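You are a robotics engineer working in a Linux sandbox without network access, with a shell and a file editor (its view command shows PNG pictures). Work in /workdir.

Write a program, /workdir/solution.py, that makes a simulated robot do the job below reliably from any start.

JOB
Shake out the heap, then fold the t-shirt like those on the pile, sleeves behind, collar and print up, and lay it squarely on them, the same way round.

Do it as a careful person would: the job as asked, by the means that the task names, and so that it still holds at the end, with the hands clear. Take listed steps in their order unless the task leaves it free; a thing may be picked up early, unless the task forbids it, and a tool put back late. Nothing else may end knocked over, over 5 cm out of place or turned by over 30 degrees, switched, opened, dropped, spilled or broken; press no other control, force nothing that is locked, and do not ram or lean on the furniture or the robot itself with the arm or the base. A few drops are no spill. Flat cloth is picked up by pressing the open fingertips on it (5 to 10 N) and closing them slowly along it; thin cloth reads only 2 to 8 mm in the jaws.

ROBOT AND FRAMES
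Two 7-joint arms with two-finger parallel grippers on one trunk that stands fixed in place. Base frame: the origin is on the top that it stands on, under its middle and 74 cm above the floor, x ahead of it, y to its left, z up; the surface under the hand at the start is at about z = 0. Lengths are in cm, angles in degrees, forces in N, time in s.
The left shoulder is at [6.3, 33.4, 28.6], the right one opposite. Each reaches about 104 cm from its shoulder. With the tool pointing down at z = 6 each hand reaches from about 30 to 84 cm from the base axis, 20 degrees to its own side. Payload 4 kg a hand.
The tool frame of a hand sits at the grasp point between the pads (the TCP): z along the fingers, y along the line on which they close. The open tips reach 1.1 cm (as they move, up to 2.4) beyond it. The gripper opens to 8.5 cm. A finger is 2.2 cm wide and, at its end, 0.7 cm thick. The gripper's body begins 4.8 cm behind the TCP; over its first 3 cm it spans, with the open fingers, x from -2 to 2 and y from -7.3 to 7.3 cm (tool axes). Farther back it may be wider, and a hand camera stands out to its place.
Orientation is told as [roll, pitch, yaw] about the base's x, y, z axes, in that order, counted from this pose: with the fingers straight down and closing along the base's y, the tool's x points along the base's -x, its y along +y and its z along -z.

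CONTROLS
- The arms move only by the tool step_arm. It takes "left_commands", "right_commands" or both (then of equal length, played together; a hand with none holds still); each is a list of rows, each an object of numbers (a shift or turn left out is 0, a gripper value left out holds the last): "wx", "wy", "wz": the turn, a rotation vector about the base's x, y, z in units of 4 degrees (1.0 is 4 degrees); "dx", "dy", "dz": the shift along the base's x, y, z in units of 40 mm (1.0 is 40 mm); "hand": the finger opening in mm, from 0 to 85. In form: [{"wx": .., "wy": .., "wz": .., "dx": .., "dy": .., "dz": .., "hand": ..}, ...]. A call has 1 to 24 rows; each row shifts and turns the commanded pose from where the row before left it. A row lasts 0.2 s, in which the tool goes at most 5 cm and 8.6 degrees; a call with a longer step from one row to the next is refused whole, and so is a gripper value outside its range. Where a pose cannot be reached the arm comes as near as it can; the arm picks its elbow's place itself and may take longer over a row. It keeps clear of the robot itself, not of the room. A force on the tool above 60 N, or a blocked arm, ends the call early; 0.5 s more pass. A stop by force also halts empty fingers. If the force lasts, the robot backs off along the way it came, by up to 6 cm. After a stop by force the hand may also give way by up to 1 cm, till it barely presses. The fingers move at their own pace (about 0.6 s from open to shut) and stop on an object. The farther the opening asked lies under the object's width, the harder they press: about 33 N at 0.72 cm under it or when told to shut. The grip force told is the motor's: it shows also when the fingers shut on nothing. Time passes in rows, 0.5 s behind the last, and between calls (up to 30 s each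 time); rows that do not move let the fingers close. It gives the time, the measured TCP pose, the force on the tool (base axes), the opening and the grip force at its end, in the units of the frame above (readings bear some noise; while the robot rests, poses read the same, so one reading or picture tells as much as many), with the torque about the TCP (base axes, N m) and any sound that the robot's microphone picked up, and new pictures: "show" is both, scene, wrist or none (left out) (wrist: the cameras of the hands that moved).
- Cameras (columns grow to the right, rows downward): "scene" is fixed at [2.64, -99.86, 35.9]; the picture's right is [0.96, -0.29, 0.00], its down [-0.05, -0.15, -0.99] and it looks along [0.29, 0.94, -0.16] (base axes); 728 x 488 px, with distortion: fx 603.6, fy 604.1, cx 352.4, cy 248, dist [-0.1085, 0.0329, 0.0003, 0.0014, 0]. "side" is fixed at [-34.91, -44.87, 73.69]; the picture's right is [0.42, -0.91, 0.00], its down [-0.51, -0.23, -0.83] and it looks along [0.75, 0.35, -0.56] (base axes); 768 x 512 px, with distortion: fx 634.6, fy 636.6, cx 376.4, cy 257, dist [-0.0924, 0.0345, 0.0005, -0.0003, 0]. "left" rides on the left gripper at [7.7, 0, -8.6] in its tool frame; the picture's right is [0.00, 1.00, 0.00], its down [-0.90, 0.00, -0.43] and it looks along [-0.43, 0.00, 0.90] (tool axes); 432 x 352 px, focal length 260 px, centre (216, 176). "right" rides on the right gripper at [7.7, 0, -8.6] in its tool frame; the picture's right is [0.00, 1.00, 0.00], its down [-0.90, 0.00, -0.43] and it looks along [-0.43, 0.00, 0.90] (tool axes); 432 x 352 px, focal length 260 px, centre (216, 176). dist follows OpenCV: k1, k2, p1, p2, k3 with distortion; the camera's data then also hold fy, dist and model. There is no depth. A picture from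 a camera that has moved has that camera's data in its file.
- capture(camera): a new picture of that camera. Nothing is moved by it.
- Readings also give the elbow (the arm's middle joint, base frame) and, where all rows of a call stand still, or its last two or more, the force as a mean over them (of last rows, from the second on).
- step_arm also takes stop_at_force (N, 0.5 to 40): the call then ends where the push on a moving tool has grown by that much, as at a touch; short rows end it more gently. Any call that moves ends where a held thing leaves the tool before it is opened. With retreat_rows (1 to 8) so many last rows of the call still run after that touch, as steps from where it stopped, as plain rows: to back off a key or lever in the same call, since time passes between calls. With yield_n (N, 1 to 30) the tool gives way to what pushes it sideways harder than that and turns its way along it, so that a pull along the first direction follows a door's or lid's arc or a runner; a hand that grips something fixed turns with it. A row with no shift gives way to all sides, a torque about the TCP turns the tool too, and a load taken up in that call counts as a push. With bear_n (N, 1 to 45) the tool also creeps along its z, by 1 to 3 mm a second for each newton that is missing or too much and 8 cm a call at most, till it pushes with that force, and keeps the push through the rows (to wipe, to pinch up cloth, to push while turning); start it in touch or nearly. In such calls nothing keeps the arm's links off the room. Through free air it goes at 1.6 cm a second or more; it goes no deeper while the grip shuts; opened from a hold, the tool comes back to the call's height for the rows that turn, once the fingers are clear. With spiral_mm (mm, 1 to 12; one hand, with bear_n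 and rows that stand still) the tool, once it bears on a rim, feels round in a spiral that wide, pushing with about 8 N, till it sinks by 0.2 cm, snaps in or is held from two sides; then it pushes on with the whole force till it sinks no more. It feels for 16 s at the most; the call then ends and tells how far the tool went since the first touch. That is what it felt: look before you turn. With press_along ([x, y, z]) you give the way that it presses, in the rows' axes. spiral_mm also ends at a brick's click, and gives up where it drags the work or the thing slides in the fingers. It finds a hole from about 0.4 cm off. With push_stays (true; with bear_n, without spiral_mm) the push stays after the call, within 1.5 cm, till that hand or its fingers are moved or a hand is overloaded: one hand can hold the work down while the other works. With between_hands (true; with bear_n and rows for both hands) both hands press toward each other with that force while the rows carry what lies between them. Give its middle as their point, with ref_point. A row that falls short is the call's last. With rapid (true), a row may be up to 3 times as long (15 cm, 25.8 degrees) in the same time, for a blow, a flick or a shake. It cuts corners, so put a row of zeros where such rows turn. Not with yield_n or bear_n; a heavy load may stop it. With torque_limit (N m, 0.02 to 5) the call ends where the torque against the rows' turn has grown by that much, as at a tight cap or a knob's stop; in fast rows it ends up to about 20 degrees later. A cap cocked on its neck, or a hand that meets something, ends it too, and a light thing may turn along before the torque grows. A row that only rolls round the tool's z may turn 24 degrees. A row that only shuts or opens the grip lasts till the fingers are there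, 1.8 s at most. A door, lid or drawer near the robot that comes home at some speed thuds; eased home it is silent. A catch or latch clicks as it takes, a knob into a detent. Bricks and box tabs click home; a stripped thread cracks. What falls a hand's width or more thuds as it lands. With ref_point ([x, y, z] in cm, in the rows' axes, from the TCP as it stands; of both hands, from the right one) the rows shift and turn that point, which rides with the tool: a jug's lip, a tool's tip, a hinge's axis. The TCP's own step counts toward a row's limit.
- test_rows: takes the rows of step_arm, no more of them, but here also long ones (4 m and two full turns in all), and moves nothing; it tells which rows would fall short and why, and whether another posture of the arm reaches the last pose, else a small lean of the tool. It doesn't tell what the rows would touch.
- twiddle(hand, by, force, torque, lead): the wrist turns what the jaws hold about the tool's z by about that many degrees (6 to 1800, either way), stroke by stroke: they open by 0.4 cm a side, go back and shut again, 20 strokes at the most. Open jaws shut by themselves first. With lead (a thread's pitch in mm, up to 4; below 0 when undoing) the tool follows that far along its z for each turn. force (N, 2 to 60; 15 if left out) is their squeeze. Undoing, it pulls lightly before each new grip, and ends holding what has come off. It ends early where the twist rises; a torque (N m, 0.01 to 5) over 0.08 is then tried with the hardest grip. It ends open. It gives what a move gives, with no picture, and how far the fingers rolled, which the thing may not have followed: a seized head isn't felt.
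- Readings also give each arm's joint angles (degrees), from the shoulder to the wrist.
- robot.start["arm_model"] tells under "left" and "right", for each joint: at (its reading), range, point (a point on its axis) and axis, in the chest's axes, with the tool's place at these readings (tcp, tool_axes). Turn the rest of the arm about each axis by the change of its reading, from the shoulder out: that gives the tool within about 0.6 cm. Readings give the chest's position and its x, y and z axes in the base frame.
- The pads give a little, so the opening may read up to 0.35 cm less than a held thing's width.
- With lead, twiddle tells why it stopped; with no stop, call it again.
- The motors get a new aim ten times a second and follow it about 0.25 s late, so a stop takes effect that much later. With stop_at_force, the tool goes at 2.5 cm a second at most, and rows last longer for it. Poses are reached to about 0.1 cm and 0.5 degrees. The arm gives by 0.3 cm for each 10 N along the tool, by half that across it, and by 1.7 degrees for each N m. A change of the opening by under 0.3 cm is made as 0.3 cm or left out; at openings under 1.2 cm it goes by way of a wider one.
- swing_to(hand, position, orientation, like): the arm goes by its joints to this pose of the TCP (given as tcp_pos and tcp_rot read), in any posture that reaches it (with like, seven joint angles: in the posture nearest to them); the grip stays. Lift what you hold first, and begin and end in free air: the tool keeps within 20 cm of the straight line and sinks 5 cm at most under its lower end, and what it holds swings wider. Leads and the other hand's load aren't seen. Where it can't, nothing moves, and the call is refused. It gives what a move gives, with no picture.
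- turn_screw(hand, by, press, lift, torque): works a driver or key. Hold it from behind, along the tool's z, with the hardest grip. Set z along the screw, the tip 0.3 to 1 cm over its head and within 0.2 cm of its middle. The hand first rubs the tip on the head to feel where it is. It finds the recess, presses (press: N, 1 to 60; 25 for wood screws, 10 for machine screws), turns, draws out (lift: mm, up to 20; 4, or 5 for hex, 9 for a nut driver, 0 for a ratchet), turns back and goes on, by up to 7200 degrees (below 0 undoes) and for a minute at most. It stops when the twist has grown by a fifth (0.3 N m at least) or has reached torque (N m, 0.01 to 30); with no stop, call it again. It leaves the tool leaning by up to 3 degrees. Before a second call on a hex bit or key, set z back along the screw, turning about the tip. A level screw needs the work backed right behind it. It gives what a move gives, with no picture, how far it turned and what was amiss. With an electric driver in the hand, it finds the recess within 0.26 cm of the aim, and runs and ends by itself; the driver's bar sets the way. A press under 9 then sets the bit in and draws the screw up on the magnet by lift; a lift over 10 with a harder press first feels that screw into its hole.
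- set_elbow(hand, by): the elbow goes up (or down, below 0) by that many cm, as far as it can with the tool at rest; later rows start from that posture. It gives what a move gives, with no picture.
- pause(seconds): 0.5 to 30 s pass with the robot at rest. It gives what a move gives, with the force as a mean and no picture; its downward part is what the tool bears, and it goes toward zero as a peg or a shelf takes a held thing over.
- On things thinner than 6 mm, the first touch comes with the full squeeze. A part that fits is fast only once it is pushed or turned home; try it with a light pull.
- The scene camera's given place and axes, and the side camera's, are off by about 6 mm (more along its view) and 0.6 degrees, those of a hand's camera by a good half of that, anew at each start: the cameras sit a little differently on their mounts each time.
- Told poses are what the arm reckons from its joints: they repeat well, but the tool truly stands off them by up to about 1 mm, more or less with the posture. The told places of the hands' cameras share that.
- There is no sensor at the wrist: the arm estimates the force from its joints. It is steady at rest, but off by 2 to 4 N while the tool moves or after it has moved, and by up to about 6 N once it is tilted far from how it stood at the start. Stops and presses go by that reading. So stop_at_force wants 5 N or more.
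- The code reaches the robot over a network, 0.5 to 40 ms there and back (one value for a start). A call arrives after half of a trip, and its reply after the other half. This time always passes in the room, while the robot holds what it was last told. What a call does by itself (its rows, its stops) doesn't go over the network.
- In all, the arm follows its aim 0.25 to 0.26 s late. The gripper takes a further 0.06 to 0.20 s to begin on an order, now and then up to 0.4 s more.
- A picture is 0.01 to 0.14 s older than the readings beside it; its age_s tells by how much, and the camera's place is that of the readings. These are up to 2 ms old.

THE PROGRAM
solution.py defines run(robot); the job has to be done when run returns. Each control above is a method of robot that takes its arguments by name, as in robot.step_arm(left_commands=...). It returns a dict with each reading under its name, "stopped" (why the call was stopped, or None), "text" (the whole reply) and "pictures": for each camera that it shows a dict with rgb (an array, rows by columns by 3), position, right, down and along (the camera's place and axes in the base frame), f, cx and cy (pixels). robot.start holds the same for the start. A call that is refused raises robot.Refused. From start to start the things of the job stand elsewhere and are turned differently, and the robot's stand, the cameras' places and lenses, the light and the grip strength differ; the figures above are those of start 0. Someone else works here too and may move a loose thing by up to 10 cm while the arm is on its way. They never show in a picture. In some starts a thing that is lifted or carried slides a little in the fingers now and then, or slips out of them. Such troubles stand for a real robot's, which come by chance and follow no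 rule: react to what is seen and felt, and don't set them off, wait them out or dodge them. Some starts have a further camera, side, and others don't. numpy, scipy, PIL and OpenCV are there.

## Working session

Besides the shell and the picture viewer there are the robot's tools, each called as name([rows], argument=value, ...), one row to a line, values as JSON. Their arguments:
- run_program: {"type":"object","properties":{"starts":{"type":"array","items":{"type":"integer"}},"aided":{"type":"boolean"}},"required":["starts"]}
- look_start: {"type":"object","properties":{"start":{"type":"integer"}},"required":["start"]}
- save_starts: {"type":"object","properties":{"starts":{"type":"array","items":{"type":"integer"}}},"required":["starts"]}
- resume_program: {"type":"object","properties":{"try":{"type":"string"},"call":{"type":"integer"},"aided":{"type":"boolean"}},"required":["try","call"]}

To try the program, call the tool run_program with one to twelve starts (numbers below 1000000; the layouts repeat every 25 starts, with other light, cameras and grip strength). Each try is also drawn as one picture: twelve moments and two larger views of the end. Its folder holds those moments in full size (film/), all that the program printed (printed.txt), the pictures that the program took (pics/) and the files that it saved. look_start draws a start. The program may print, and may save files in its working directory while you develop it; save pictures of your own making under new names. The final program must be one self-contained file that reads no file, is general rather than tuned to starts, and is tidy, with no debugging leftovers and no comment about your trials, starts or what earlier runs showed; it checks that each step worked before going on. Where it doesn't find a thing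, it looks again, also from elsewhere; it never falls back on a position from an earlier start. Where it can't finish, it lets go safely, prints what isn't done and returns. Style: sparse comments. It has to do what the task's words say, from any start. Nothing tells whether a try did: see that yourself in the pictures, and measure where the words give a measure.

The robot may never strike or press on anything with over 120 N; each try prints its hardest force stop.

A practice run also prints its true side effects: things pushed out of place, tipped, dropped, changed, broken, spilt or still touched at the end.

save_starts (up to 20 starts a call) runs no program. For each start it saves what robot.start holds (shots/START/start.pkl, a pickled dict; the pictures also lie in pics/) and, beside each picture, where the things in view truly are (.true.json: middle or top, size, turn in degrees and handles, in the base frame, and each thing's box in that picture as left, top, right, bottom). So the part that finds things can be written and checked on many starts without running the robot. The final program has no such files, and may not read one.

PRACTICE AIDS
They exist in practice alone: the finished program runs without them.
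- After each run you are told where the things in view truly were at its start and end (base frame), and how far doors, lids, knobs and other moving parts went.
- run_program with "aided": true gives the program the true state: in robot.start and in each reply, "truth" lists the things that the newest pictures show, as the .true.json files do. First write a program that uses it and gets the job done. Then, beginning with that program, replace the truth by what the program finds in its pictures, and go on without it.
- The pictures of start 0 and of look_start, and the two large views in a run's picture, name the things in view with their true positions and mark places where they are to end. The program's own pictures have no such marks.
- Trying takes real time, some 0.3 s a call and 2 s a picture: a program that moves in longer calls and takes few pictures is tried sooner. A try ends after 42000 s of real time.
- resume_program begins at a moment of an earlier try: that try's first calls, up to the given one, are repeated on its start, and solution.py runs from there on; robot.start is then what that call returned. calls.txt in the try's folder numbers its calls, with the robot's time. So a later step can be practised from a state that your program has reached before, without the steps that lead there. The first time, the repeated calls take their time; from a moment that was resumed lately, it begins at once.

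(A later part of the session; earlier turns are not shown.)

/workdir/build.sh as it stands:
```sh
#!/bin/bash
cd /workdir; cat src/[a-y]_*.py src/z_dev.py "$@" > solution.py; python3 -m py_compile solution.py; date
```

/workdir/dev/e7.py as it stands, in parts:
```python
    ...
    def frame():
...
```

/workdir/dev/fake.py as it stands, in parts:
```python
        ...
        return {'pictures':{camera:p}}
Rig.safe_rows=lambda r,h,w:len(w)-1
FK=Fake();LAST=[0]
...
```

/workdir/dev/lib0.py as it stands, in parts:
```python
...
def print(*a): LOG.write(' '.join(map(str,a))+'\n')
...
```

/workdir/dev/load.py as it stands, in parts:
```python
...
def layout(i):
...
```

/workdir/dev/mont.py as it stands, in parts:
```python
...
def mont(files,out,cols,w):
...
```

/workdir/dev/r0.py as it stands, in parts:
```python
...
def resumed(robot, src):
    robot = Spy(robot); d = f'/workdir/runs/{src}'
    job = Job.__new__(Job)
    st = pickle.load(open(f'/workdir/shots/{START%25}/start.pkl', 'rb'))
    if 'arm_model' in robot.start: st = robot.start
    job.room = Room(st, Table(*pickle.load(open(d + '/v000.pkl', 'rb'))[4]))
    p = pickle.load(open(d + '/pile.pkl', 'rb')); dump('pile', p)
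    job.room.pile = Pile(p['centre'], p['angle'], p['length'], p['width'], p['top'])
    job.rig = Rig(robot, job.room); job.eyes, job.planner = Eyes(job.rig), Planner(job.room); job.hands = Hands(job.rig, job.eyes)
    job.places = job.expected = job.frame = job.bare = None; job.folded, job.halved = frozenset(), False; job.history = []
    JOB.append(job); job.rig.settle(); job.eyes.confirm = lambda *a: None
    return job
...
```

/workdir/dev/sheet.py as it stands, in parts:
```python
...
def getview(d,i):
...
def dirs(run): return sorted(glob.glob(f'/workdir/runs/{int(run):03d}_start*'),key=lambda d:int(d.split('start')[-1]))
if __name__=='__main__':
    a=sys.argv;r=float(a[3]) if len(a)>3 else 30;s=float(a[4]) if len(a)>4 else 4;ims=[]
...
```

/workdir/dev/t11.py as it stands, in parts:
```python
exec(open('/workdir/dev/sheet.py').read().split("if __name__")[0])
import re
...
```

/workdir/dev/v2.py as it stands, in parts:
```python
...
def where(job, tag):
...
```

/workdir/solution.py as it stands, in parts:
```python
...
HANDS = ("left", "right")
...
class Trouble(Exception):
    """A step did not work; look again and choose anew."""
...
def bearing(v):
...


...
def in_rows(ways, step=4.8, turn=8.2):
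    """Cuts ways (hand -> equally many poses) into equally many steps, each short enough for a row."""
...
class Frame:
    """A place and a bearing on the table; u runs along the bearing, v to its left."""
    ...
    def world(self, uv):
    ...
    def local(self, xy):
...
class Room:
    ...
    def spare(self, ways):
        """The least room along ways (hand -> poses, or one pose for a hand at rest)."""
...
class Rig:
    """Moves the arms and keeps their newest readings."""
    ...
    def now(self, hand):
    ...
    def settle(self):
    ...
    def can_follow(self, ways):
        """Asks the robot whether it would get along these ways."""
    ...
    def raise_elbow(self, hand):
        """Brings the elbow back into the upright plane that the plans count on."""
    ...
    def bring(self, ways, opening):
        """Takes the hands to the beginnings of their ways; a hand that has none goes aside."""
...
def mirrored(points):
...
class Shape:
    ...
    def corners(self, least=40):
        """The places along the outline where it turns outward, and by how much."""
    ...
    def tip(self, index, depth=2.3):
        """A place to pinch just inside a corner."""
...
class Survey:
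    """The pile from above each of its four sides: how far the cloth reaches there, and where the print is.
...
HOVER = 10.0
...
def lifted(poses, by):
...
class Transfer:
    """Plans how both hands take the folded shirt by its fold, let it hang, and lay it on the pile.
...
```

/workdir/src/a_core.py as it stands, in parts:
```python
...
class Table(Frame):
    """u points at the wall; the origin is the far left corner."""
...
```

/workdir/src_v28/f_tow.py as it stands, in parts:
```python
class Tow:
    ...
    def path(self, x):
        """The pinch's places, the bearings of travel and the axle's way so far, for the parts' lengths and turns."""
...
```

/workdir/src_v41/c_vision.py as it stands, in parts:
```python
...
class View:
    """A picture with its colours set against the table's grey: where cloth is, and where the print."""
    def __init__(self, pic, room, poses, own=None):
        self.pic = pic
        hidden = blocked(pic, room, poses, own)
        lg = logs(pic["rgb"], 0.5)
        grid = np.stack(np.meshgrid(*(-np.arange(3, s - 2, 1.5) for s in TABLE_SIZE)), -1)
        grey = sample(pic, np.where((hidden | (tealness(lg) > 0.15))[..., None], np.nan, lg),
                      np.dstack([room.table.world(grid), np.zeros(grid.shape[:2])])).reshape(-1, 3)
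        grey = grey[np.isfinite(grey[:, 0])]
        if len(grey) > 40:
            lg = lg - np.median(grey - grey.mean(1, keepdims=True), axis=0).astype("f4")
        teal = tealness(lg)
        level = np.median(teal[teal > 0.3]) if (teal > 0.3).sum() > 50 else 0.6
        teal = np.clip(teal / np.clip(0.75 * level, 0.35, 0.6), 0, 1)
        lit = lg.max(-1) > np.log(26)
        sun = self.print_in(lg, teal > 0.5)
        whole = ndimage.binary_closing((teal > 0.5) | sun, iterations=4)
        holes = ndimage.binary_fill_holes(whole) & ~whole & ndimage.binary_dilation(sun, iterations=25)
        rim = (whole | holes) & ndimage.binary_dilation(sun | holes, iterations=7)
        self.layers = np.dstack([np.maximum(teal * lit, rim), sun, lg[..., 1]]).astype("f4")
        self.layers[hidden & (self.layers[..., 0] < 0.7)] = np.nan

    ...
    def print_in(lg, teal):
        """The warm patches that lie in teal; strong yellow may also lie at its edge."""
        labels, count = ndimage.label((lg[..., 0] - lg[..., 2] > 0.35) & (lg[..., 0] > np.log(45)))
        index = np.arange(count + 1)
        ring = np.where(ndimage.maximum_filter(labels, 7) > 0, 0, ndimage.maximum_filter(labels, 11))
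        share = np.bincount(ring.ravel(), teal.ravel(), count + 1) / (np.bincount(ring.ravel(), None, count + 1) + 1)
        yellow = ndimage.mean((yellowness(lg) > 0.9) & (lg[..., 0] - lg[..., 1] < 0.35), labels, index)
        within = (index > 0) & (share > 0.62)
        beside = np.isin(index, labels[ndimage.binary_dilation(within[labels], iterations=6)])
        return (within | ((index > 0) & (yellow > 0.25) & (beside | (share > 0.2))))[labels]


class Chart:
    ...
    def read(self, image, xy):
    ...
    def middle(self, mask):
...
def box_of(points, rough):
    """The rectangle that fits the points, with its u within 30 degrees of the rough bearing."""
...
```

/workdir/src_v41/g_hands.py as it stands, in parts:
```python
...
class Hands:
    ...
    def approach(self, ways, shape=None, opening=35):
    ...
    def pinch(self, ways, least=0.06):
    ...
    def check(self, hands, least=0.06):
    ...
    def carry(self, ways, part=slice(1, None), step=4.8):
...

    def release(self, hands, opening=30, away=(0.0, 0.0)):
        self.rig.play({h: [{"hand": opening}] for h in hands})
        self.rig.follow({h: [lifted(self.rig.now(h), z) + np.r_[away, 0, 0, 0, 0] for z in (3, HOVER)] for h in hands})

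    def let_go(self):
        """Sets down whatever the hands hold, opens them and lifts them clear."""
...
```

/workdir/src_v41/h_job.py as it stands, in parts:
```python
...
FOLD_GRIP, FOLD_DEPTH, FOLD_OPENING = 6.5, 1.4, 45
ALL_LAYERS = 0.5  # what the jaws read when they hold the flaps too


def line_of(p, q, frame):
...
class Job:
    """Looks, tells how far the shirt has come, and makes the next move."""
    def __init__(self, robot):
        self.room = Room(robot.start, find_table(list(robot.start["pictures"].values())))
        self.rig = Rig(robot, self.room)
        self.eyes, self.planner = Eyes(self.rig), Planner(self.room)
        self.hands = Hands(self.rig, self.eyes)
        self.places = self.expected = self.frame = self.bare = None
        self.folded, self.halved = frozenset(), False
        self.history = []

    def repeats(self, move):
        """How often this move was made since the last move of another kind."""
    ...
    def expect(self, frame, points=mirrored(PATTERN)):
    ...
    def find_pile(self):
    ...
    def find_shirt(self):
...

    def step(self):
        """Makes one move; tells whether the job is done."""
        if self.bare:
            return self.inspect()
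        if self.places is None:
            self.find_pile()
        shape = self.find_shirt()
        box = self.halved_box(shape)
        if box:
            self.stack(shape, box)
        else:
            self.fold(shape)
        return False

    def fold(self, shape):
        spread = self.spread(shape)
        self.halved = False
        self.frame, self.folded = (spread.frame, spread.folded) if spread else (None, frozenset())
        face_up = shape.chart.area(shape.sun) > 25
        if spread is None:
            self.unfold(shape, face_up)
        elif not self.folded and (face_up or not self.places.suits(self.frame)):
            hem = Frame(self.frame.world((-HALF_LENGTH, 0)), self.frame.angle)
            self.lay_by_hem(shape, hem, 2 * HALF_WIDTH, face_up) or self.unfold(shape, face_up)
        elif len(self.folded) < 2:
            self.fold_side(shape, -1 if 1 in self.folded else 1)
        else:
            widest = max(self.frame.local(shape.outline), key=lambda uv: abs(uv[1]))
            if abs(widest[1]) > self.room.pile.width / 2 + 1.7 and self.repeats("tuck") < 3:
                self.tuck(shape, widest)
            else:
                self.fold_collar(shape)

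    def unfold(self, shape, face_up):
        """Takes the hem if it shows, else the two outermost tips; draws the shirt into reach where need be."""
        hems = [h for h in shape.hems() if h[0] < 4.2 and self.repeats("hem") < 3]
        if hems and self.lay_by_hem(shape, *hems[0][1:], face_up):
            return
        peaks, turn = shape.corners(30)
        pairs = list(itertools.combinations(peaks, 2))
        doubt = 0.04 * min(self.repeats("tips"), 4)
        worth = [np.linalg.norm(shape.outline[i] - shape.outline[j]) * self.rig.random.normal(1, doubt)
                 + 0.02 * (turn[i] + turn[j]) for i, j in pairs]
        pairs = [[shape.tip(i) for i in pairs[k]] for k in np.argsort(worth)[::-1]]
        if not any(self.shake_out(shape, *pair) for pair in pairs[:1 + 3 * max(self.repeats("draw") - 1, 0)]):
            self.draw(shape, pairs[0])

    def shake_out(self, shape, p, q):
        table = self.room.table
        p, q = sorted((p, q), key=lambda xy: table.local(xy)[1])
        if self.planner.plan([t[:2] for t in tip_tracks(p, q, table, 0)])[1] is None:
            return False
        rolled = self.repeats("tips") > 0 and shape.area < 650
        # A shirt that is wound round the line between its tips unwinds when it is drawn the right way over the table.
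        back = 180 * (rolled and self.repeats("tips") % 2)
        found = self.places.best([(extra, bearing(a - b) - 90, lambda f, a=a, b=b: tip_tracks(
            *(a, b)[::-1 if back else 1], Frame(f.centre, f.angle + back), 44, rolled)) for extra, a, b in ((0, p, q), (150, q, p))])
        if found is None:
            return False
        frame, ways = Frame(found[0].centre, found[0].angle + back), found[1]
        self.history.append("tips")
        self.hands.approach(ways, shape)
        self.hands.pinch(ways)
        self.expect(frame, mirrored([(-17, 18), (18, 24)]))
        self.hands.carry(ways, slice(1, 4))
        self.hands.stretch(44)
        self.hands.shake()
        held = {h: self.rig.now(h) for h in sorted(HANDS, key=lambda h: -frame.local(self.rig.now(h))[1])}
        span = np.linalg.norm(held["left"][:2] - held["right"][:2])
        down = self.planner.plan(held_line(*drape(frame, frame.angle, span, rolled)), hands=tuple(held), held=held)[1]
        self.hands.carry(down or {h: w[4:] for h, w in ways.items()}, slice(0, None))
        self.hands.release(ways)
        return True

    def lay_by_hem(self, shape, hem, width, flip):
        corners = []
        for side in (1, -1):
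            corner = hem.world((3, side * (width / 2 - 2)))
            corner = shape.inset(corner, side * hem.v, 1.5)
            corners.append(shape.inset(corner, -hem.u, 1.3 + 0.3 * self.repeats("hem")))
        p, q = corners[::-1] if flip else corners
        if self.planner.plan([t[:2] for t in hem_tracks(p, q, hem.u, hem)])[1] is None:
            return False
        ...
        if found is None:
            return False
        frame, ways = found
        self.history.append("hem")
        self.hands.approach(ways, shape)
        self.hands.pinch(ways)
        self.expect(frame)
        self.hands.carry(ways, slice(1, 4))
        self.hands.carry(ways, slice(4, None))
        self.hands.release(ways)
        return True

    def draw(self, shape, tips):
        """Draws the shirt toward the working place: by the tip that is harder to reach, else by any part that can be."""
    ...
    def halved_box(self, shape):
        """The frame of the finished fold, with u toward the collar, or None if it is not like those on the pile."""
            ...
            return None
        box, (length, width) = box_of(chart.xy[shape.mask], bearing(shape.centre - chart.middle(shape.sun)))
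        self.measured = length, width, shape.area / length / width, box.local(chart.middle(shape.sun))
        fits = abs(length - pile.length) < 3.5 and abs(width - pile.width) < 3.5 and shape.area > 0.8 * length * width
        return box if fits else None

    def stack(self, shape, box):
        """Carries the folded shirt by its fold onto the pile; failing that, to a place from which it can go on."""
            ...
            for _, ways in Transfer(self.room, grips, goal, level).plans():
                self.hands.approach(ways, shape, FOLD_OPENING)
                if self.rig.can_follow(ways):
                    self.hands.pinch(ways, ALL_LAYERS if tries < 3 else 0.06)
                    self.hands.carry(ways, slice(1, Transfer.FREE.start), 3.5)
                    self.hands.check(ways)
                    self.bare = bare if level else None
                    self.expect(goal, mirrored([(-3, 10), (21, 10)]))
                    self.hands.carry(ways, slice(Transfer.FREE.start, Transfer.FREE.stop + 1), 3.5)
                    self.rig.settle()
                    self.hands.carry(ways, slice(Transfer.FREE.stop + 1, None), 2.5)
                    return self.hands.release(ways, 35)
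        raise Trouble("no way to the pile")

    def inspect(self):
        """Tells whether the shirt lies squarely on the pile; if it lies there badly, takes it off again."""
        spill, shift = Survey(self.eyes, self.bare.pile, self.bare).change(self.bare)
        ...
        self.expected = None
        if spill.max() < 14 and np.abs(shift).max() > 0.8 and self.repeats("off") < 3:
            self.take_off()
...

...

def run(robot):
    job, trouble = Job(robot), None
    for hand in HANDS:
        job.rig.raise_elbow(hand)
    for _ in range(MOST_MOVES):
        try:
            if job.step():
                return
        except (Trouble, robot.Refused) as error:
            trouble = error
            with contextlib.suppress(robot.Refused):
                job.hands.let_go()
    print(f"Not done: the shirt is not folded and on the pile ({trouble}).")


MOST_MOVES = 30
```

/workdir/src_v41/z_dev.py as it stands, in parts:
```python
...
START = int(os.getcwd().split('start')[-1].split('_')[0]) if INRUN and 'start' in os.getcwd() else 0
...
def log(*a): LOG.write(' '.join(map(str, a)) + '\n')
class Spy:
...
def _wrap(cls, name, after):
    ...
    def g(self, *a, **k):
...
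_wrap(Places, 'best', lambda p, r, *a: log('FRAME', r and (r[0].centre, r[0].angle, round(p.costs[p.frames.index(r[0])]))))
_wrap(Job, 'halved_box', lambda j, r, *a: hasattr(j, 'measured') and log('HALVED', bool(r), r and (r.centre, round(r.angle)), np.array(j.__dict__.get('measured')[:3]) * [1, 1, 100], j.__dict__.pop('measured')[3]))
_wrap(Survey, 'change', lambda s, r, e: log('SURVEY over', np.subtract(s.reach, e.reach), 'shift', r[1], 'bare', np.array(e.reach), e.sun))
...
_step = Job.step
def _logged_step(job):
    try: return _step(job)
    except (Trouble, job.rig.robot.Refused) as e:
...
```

View /workdir/dev/a.png

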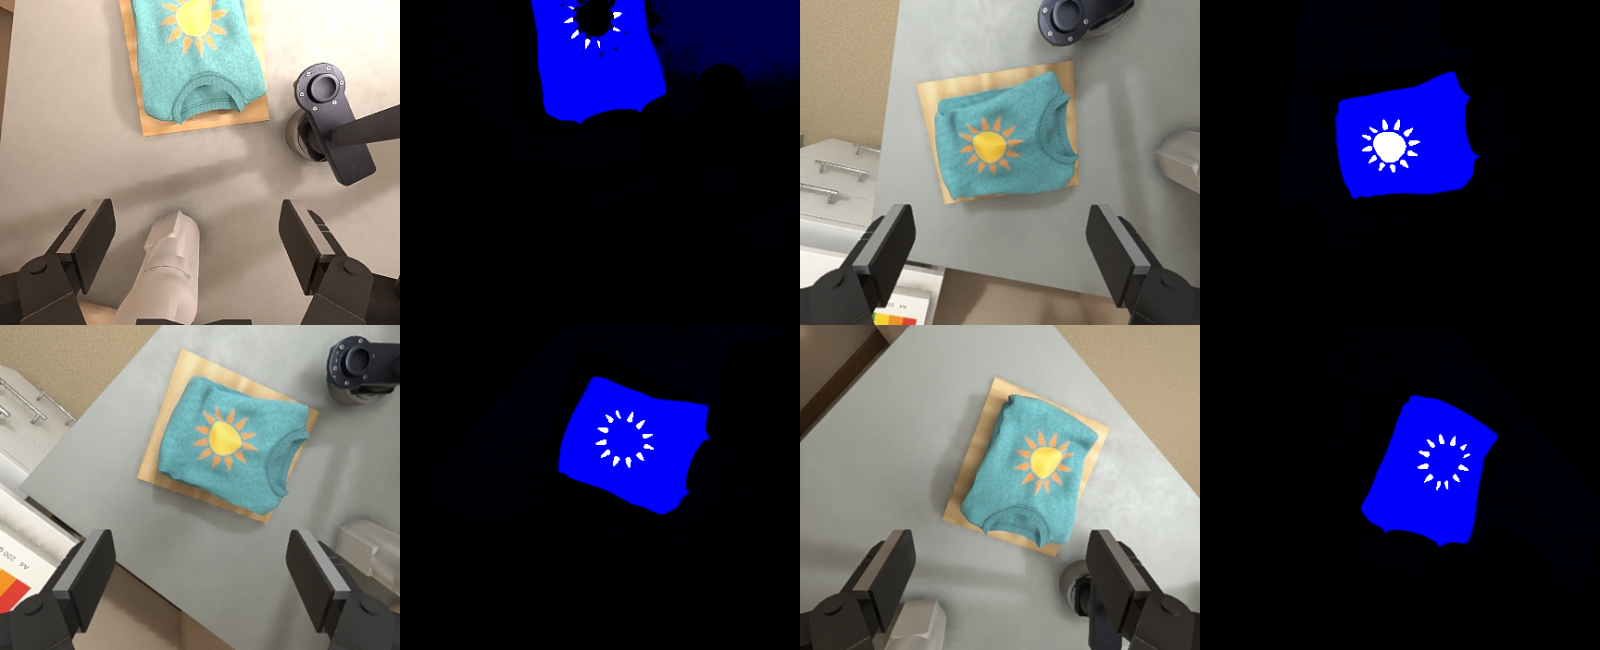

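```bash
cd /workdir && cat > dev/p2.py <<'E'
import sys;sys.path.insert(0,'/workdir/dev');from ed import *
sub('c_vision.py','''        share = np.bincount(ring.ravel(), teal.ravel(), count + 1) / (np.bincount(ring.ravel(), None, count + 1) + 1)
''','''        cloth, other = (np.bincount(ring.ravel(), mask.ravel(), count + 1) for mask in (teal, ~teal))
        share = cloth / (cloth + other + 1)
''')
sub('c_vision.py','''        return (within | ((index > 0) & (yellow > 0.25) & (beside | (share > 0.2))))[labels]
''','''        enclosed = beside & (other < cloth + 10)
        return ((index > 0) & (within | enclosed | ((yellow > 0.25) & (beside | (share > 0.2)))))[labels]
''')
E
python3 dev/p2.py; cat > dev/t12.py <<'E'
exec(open('/workdir/dev/sheet.py').read().split("if __name__")[0])
New=View.print_in;g=dict(globals());exec(open('/workdir/src_v41/c_vision.py').read(),g);Old=g['View'].print_in
res=[]
for d in dirs(41):
    n=int(d.split('start')[-1]);st,room,_=layout(n%25)
    for f in sorted(glob.glob(d+'/v*.pkl')):
        i=int(f[-7:-4]);q,poses,own,tb=getview(d,i);room.table=Table(*tb);out=[]
        def both(lg,t): out.extend([Old(lg,t),New(lg,t)]);return out[1]
        View.print_in=staticmethod(both);View(q,room,poses,own)
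        k=(out[0]^out[1]).sum()
        if k>60:
            im=q['rgb'][...,::-1].copy();im[out[0]^out[1]]=(255,0,255);cv2.putText(im,f'{n}:{i}',(2,20),0,.7,(0,0,255),2);res.append((k,cv2.resize(im,(260,212))))
print(len(res));res.sort(key=lambda r:-r[0]);mont([r[1] for r in res[:30]],'/workdir/dev/a.png',6,260)
E
time python3 dev/t12.py
```

```text
57
real	1m10.829s
user	1m9.234s
sys	0m1.177s
```

View /workdir/dev/a.png

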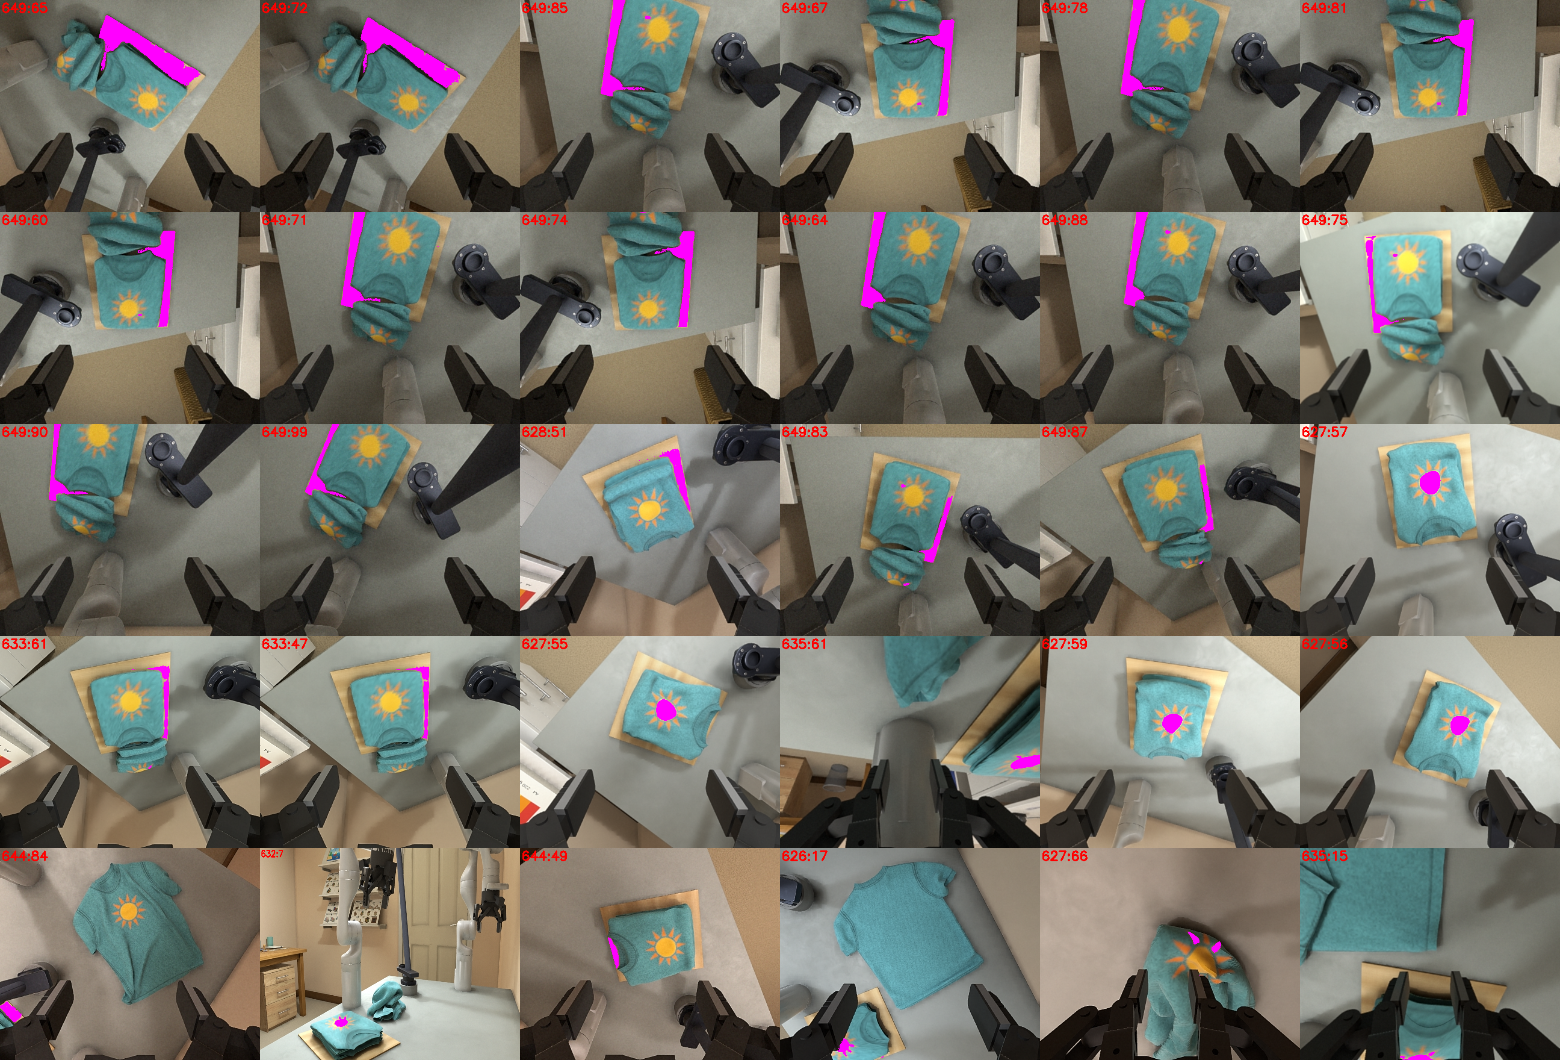

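```bash
cd /workdir && sed -i 's/enclosed = beside \& (other < cloth + 10)/enclosed = beside \& (other < 0.3 * cloth + 10)/' src/c_vision.py && python3 dev/t12.py
```

```text
6
```

View /workdir/dev/a.png

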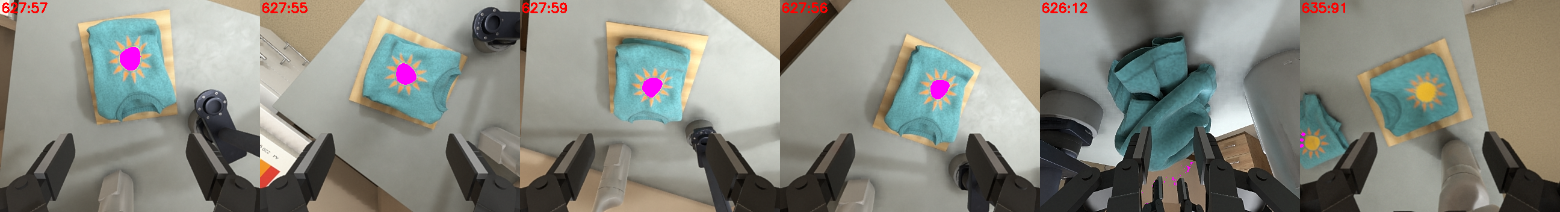

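```bash
cd /workdir && python3 dev/story.py 39 | cut -c1-260; python3 dev/story.py 33 | cut -c1-200; python3 dev/tile.py 41 32 4.1 6 628:1,2,3 633:1,2,3 649:6,7,8 643:9,11,12 628:8,9,10 627:9,10,12
```

```text
600 |0:A284 F37,-9,240 tips |1:A912/s12 F40,-3,255 hem |2:A1359 S[] side1 |3:A1032 S[1] side-1 |4:A704 S[-1,1] half |5:A342/s35 stack w0.31/0.0 !right hand holds nothing |6:A366/s40 stack w0.39/0.2
601 |0:A300 F28,0,285 tips |1:A976/s21 Fnone draw |2:A926/s13 F28,0,285 tips |3:A820/s4 F28,6,225 tips |4:A847 F46,-12,135 tips |5:A1066 F37,-6,150 hem |6:A1391 S[] side1 |7:A1076 S[1] side-1 |8:A714 S[-1,1] half |9:A384/s41 stack w0.43/0.35
602 |0:A301 draw |1:A417 F37,15,120 tips |2:A984/s4 F37,15,120 hem |3:A1415 S[] side1 |4:A1110 S[1] side-1 |5:A671 S[-1,1] half |6:A354/s40 stack stack stack w0.32/0.17
603 |0:A296 draw |1:A366 F37,12,135 tips |2:A419/s18 F37,9,120 tips |3:A1006/s24 F31,6,285 hem !no place to look from !no place to look from !no place to look from !no place to look from !no place to look from !no place to look from
604 |0:A292 F31,-6,255 tips |1:A908/s13 F31,-6,255 hem |2:A1329 S[] side1 |3:A993 S[1] side-1 |4:A680 S[-1,1] half |5:A361/s40 stack w0.36/0.36
605 |0:A303 draw |1:A421 F37,-12,225 tips |2:A986/s9 F40,-3,255 hem |3:A1431 S[] side1 |4:A1107 S[1] side-1 |5:A732 S[-1,1] half |6:A362/s35 stack w0.31/0.2
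609 |0:A302 draw |1:A425 F37,9,120 tips |2:A946/s6 F37,9,120 hem |3:A1403 S[] side1 |4:A1102 S[1] side-1 |5:A721 S[-1,1] half |6:A347/s39 stack w0.0/0.35 !left hand holds nothing |7:A349/s40 stack stack w0.0/0.38 !left hand holds nothing |8:A348/s39 stack stac
610 |0:A301 F37,-6,135 tips |1:A902/s14 F37,-6,135 hem |2:A1404 S[] side1 |3:A1068 S[1] side-1 |4:A736 S[-1,1] half |5:A375/s39 !no free way for arms |6:A367/s38 stack w0.55/0.48 |7:A385/s39 stack w0.53/0.37 |8:A397/s40 stack w0.55/0.53
612 |0:A307 draw |1:A444 F37,9,120 tips |2:A986 F37,9,120 hem |3:A1434 S[] side1 |4:A1108 S[1] side-1 |5:A732 S[-1,1] half [#111 stop] |6:A374/s37 stack stack w0.4/0.15
614 |0:A294 F37,-9,240 tips |1:A968/s15 F40,-3,255 hem |2:A1406 S[] side1 |3:A1042 S[1] side-1 |4:A713 S[-1,1] half |5:A339/s41 stack w0.17/0.2 [#132 stop] !stopped in row 7 (left hand): held thing left tool; commande [#135 stop] !shirt was not found !shirt wa
617 |0:A299 F37,-15,240 tips |1:A428/s44 F37,-15,210 tips |2:A1068/s38 F37,-15,240 tips |3:A887/s37 F37,-15,240 tips |4:A946/s37 F37,-15,240 tips |5:A1061 F37,-15,240 hem |6:A1394 S[] side1 |7:A1075 S[1] side-1 |8:A710 S[-1,1] half !left hand holds nothing |9:
622 |0:A301 draw |1:A413 F34,9,120 tips |2:A903/s5 F34,9,120 hem |3:A1404 S[] side1 |4:A1064 S[1] side-1 |5:A683 S[-1,1] half |6:A324/s34 stack w0.47/0.45
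0
1
2
3
9
11
12 !left hand fell short
13
18
22
23
24
```

View /workdir/dev/a.png

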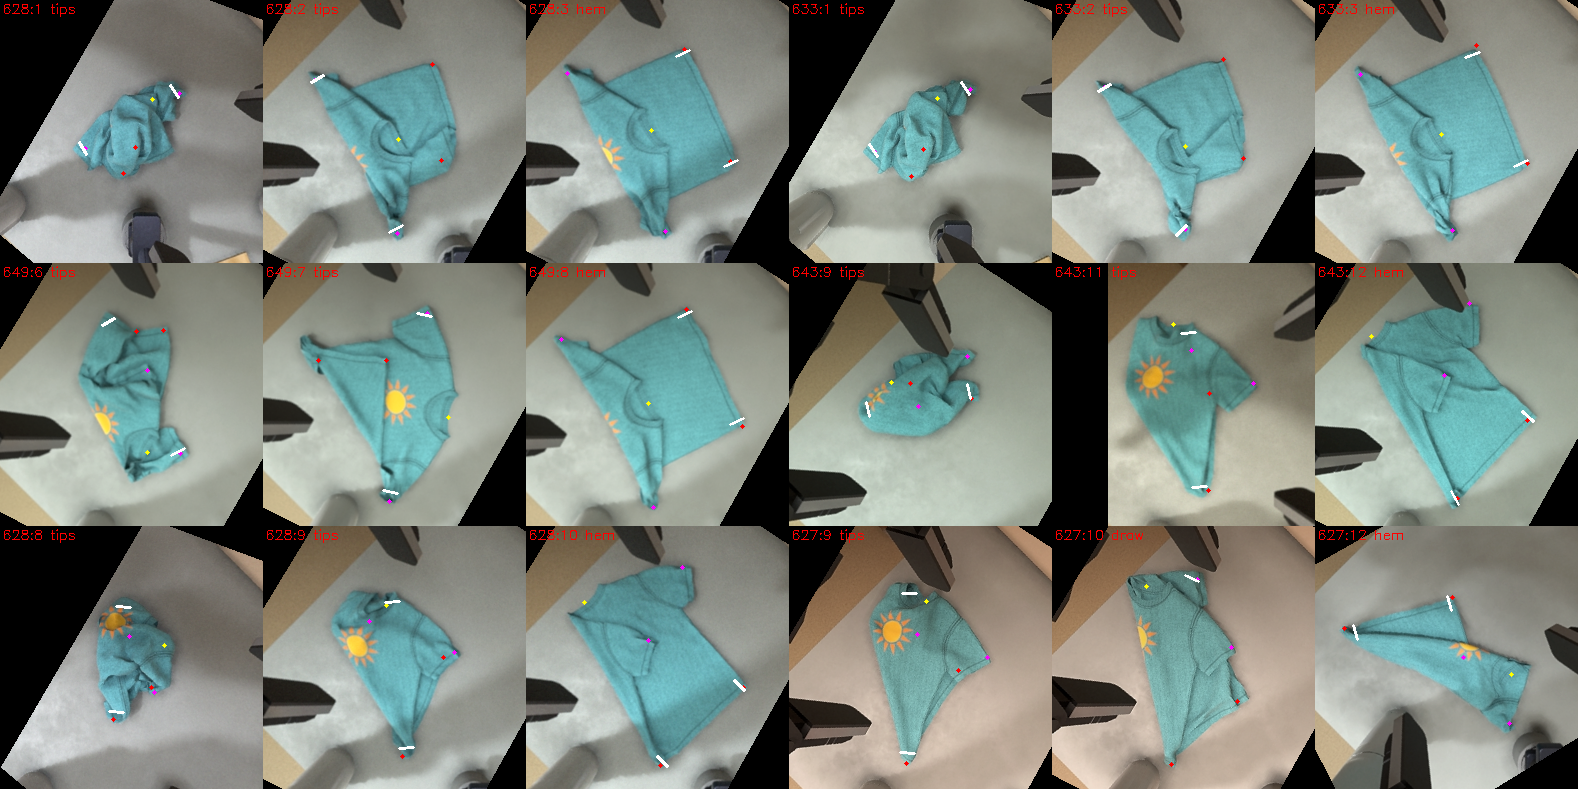

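```bash
cd /workdir && cat > dev/p3.py <<'E'
import sys;sys.path.insert(0,'/workdir/dev');from ed import *
sub('c_vision.py','np.dstack([np.maximum(teal * lit, rim), sun, lg[..., 1]])','np.dstack([np.maximum(teal * lit, rim), sun | holes, lg[..., 1]])')
sub('g_hands.py','''    def release(self, hands, opening=30, away=(0.0, 0.0)):''','''    def release(self, hands, opening=30):''')
sub('g_hands.py','[lifted(self.rig.now(h), z) + np.r_[away, 0, 0, 0, 0] for z in (3, HOVER)] for h in hands}','lifted(self.rig.now(h), HOVER) for h in hands}')
sub('h_job.py','''        self.places = self.expected = self.frame = self.bare = None
        self.folded, self.halved = frozenset(), False
        self.history = []
''','''        self.places = self.expected = self.frame = self.laid = self.bare = None
        self.folded, self.halved = frozenset(), False
        self.history, self.shaken = [], []
''')
cut('h_job.py','    def step(self):','    def fold(self','''    def step(self, failures):
        """Makes one move and tells whether the job is done. After many failures in a row it starts afresh."""
        if self.bare:
            return self.inspect()
        if self.places is None:
            self.find_pile()
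        shape = self.find_shirt()
        box = self.halved_box(shape)
        if failures >= 4:
            self.frame, self.halved = None, False
            pairs = self.tip_pairs(shape)
            if failures % 2 or not self.shake_out(shape, *pairs[0]):
                self.draw(shape, pairs[0])
        elif box:
            self.stack(shape, box)
        else:
            self.fold(shape)
        return False

''')
cut('h_job.py','    def unfold(self','    def shake_out(','''    def unfold(self, shape, face_up):
        """Takes the hem if it shows, else two outer tips; draws the shirt into reach where need be."""
        if self.history[-1:] == ["hem"] and self.laid and shape.area > 1050:
            # Pleats that stay when the shirt hangs by its hem fall out when it hangs by its sleeves.
            u, v = Frame(shape.centre, self.laid.angle).local(shape.outline).T
            if self.shake_out(shape, *(shape.tip(np.argmax(np.where(u > 2, s * v, -99))) for s in (1, -1))):
                return
        hems = [h for h in shape.hems() if h[0] < 4.2 and self.repeats("hem") < 3]
        if hems and self.lay_by_hem(shape, *hems[0][1:], face_up):
            return
        pairs = self.tip_pairs(shape)
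        if not any(self.shake_out(shape, *pair) for pair in pairs[:1 + 3 * max(self.repeats("draw") - 1, 0)]):
            self.draw(shape, pairs[0])

    def tip_pairs(self, shape):
        """Pairs of tips, the farthest apart first; those last that have led back to a shape like this one."""
        peaks, turn = shape.corners(30)
        doubt, rated = 0.03 * min(self.repeats("tips"), 4), []
        for i, j in itertools.combinations(peaks, 2):
            pair = shape.tip(i), shape.tip(j)
            span = np.linalg.norm(pair[0] - pair[1])
            stale = shape.area > 650 and any(abs(a - shape.area) < 60 and abs(s - span) < 7 for a, s in self.shaken[-3:])
            rated.append((span * self.rig.random.normal(1, doubt) + 0.02 * (turn[i] + turn[j]) - 25 * stale, pair))
        if not rated:
            raise Trouble("the shirt shows no tips")
        return [pair for _, pair in sorted(rated, key=lambda r: -r[0])]

''')
sub('h_job.py','''        self.hands.carry(down or {h: w[4:] for h, w in ways.items()}, slice(0, None))
''','''        self.hands.carry(down or {h: w[4:] for h, w in ways.items()}, slice(0, None))
        self.shaken.append((shape.area, np.linalg.norm(p - q)))
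''')
sub('h_job.py','''        self.history.append("hem")
''','''        self.history.append("hem")
        self.laid = None
''')
sub('h_job.py','''        self.hands.carry(ways, slice(4, None))
        self.hands.release(ways)
''','''        self.hands.carry(ways, slice(4, None))
        self.laid = frame
        self.hands.release(ways)
''')
sub('h_job.py','''box_of(chart.xy[shape.mask], bearing(shape.centre - chart.middle(shape.sun)))
        self.measured = length, width, shape.area / length / width, box.local(chart.middle(shape.sun))
''','''box_of(chart.xy[shape.mask], self.frame.angle + 180)
''')
sub('h_job.py','''                self.hands.approach(ways, shape, FOLD_OPENING)
                if self.rig.can_follow(ways):
                    self.hands.pinch(ways, ALL_LAYERS if tries < 3 else 0.06)
                    self.hands.carry(ways, slice(1, Transfer.FREE.start), 3.5)
                    self.hands.check(ways)
                    self.bare = bare if level else None
                    self.expect(goal, mirrored([(-3, 10), (21, 10)]))
                    self.hands.carry(ways, slice(Transfer.FREE.start, Transfer.FREE.stop + 1), 3.5)
                    self.rig.settle()
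                    self.hands.carry(ways, slice(Transfer.FREE.stop + 1, None), 2.5)
                    return self.hands.release(ways, 35)
''','''                try:
                    self.hands.approach(ways, shape, FOLD_OPENING)
                except NoWay:
                    continue
                if self.rig.can_follow(ways):
                    self.hands.pinch(ways, ALL_LAYERS if tries < 3 else 0.06)
                    self.hands.carry(ways, slice(1, Transfer.FREE.start), 3.5)
                    self.hands.check(ways)
                    self.bare, self.frame = bare if level else None, Frame(goal.centre, goal.angle + 180)
                    self.expect(goal, mirrored([(-3, 10), (21, 10)]))
                    self.hands.carry(ways, slice(Transfer.FREE.start, Transfer.FREE.stop + 1), 3.5)
                    self.rig.settle()
                    self.hands.carry(ways, slice(Transfer.FREE.stop + 1, None), 2.5)
                    return self.hands.release(ways, 35)
''')
sub('h_job.py','if spill.max() < 14 and np.abs(shift).max() > 0.8 and self.repeats("off") < 3:','if spill.max() < 14 and shift[2] > 0.8 and self.repeats("off") < 3:')
cut('h_job.py','def run(robot):',None,'''def run(robot):
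    job, troubles = Job(robot), []
    for hand in HANDS:
        job.rig.raise_elbow(hand)
    for _ in range(MOST_MOVES):
        try:
            if job.step(len(troubles)):
                return
            troubles = []
        except (Trouble, robot.Refused) as trouble:
            troubles.append(str(trouble))
            with contextlib.suppress(robot.Refused):
                job.hands.let_go()
            if len(troubles) > 9:
                break
    print("Not done: the shirt is not folded and on the pile.", *troubles[-1:])
''')
sub('h_job.py','''ALL_LAYERS = 0.5  # what the jaws read when they hold the flaps too
''','''ALL_LAYERS = 0.5  # what the jaws read when they hold the flaps too
MOST_MOVES = 50
''')
sub('z_dev.py','''_wrap(Job, 'halved_box', lambda j, r, *a: hasattr(j, 'measured') and log('HALVED', bool(r), r and (r.centre, round(r.angle)), np.array(j.__dict__.get('measured')[:3]) * [1, 1, 100], j.__dict__.pop('measured')[3]))''',
'''def _hb(j, r, s):
    if j.halved and s.sun.any():
        b, size = box_of(s.chart.xy[s.mask], j.frame.angle + 180); log('HALVED', bool(r), (b.centre, round(b.angle)), np.r_[size, 100 * s.area / size.prod()], b.local(s.chart.middle(s.sun)))
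_wrap(Job, 'halved_box', _hb)''')
sub('z_dev.py','''def _logged_step(job):
    try: return _step(job)''','''def _logged_step(job, *a):
    try: return _step(job, *a)''')
sub('/workdir/dev/r0.py','job.frame = job.bare = None;','job.frame = job.bare = job.laid = None; job.shaken = [];')
sub('/workdir/dev/fake.py','Rig.safe_rows=lambda r,h,w:len(w)-1','Rig.safe_rows=lambda r,h,w:len(w[h])-1')
E
python3 dev/p3.py
cat > dev/m1.py <<'E'
# empty-handed transfers
_fo = Rig.follow
def _follow(rig, ways, step=4.8, opening=None, tries=3):
    if tries < 3: log('RETRY', tries, rig.state.get('text', '')[:400].replace('\n', ' / '))
    return _fo(rig, ways, step, opening, tries)
Rig.follow = _follow
def run(robot):
    robot = Spy(robot); job = Job(robot); rig = job.rig; job.history = ['stack']
    for h in HANDS: rig.raise_elbow(h)
    job.find_pile(); pile = job.room.pile; pl = job.places; rnd = np.random.default_rng(START)
    order = [i for i in np.argsort(pl.costs) if pl.costs[i] < pl.costs.min() + 150]
    for k, i in enumerate([order[0], *rnd.choice(order[:12], 3)]):
        f = pl.frames[i]; f = Frame(f.centre + rnd.normal(0, 1.2, 2), f.angle + rnd.normal(0, 4))
        grips = f.world([(-2, -FOLD_GRIP), (-2, FOLD_GRIP)])
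        plans = Transfer(job.room, grips, Frame(pile.world((-9.1, 0)), pile.angle), pile.top).plans()
        log('CASE', k, f.centre, round(f.angle), 'plans', [round(c) for c, _ in plans][:8])
        for c, ways in plans:
            try:
                up = {h: np.vstack([lifted(w[0], 10), w[2:]]) for h, w in ways.items()}
                rig.bring({h: w[1:] for h, w in up.items()}, 45)
                ok = rig.can_follow({h: w[1:] for h, w in up.items()}); log('CAN', ok, round(c), 'spare', round(job.room.spare(in_rows(ways)), 1))
                if not ok: continue
                rig.holds = lambda h: True
                job.hands.carry(ways, slice(3, Transfer.FREE.start), 3.5)
                job.hands.carry(ways, slice(Transfer.FREE.start, Transfer.FREE.stop + 1), 3.5)
                job.hands.carry(ways, slice(Transfer.FREE.stop + 1, None), 2.5)
                del rig.holds
                job.hands.release(ways, 35); log('RESULT ok')
                break
            except NoWay: log('RESULT noway')
            except Trouble as e:
                log('RESULT', e, rig.state.get('text', '')[:400]); rig.__dict__.pop('holds', None); break
        try: Survey(job.eyes, pile) if k == 0 else 0
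        except Trouble as e: log('RESULT survey', e)
E
./build.sh dev/m1.py && python3 -c "exec(open('solution.py').read())" && echo built
```

```text
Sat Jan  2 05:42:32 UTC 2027
built
```

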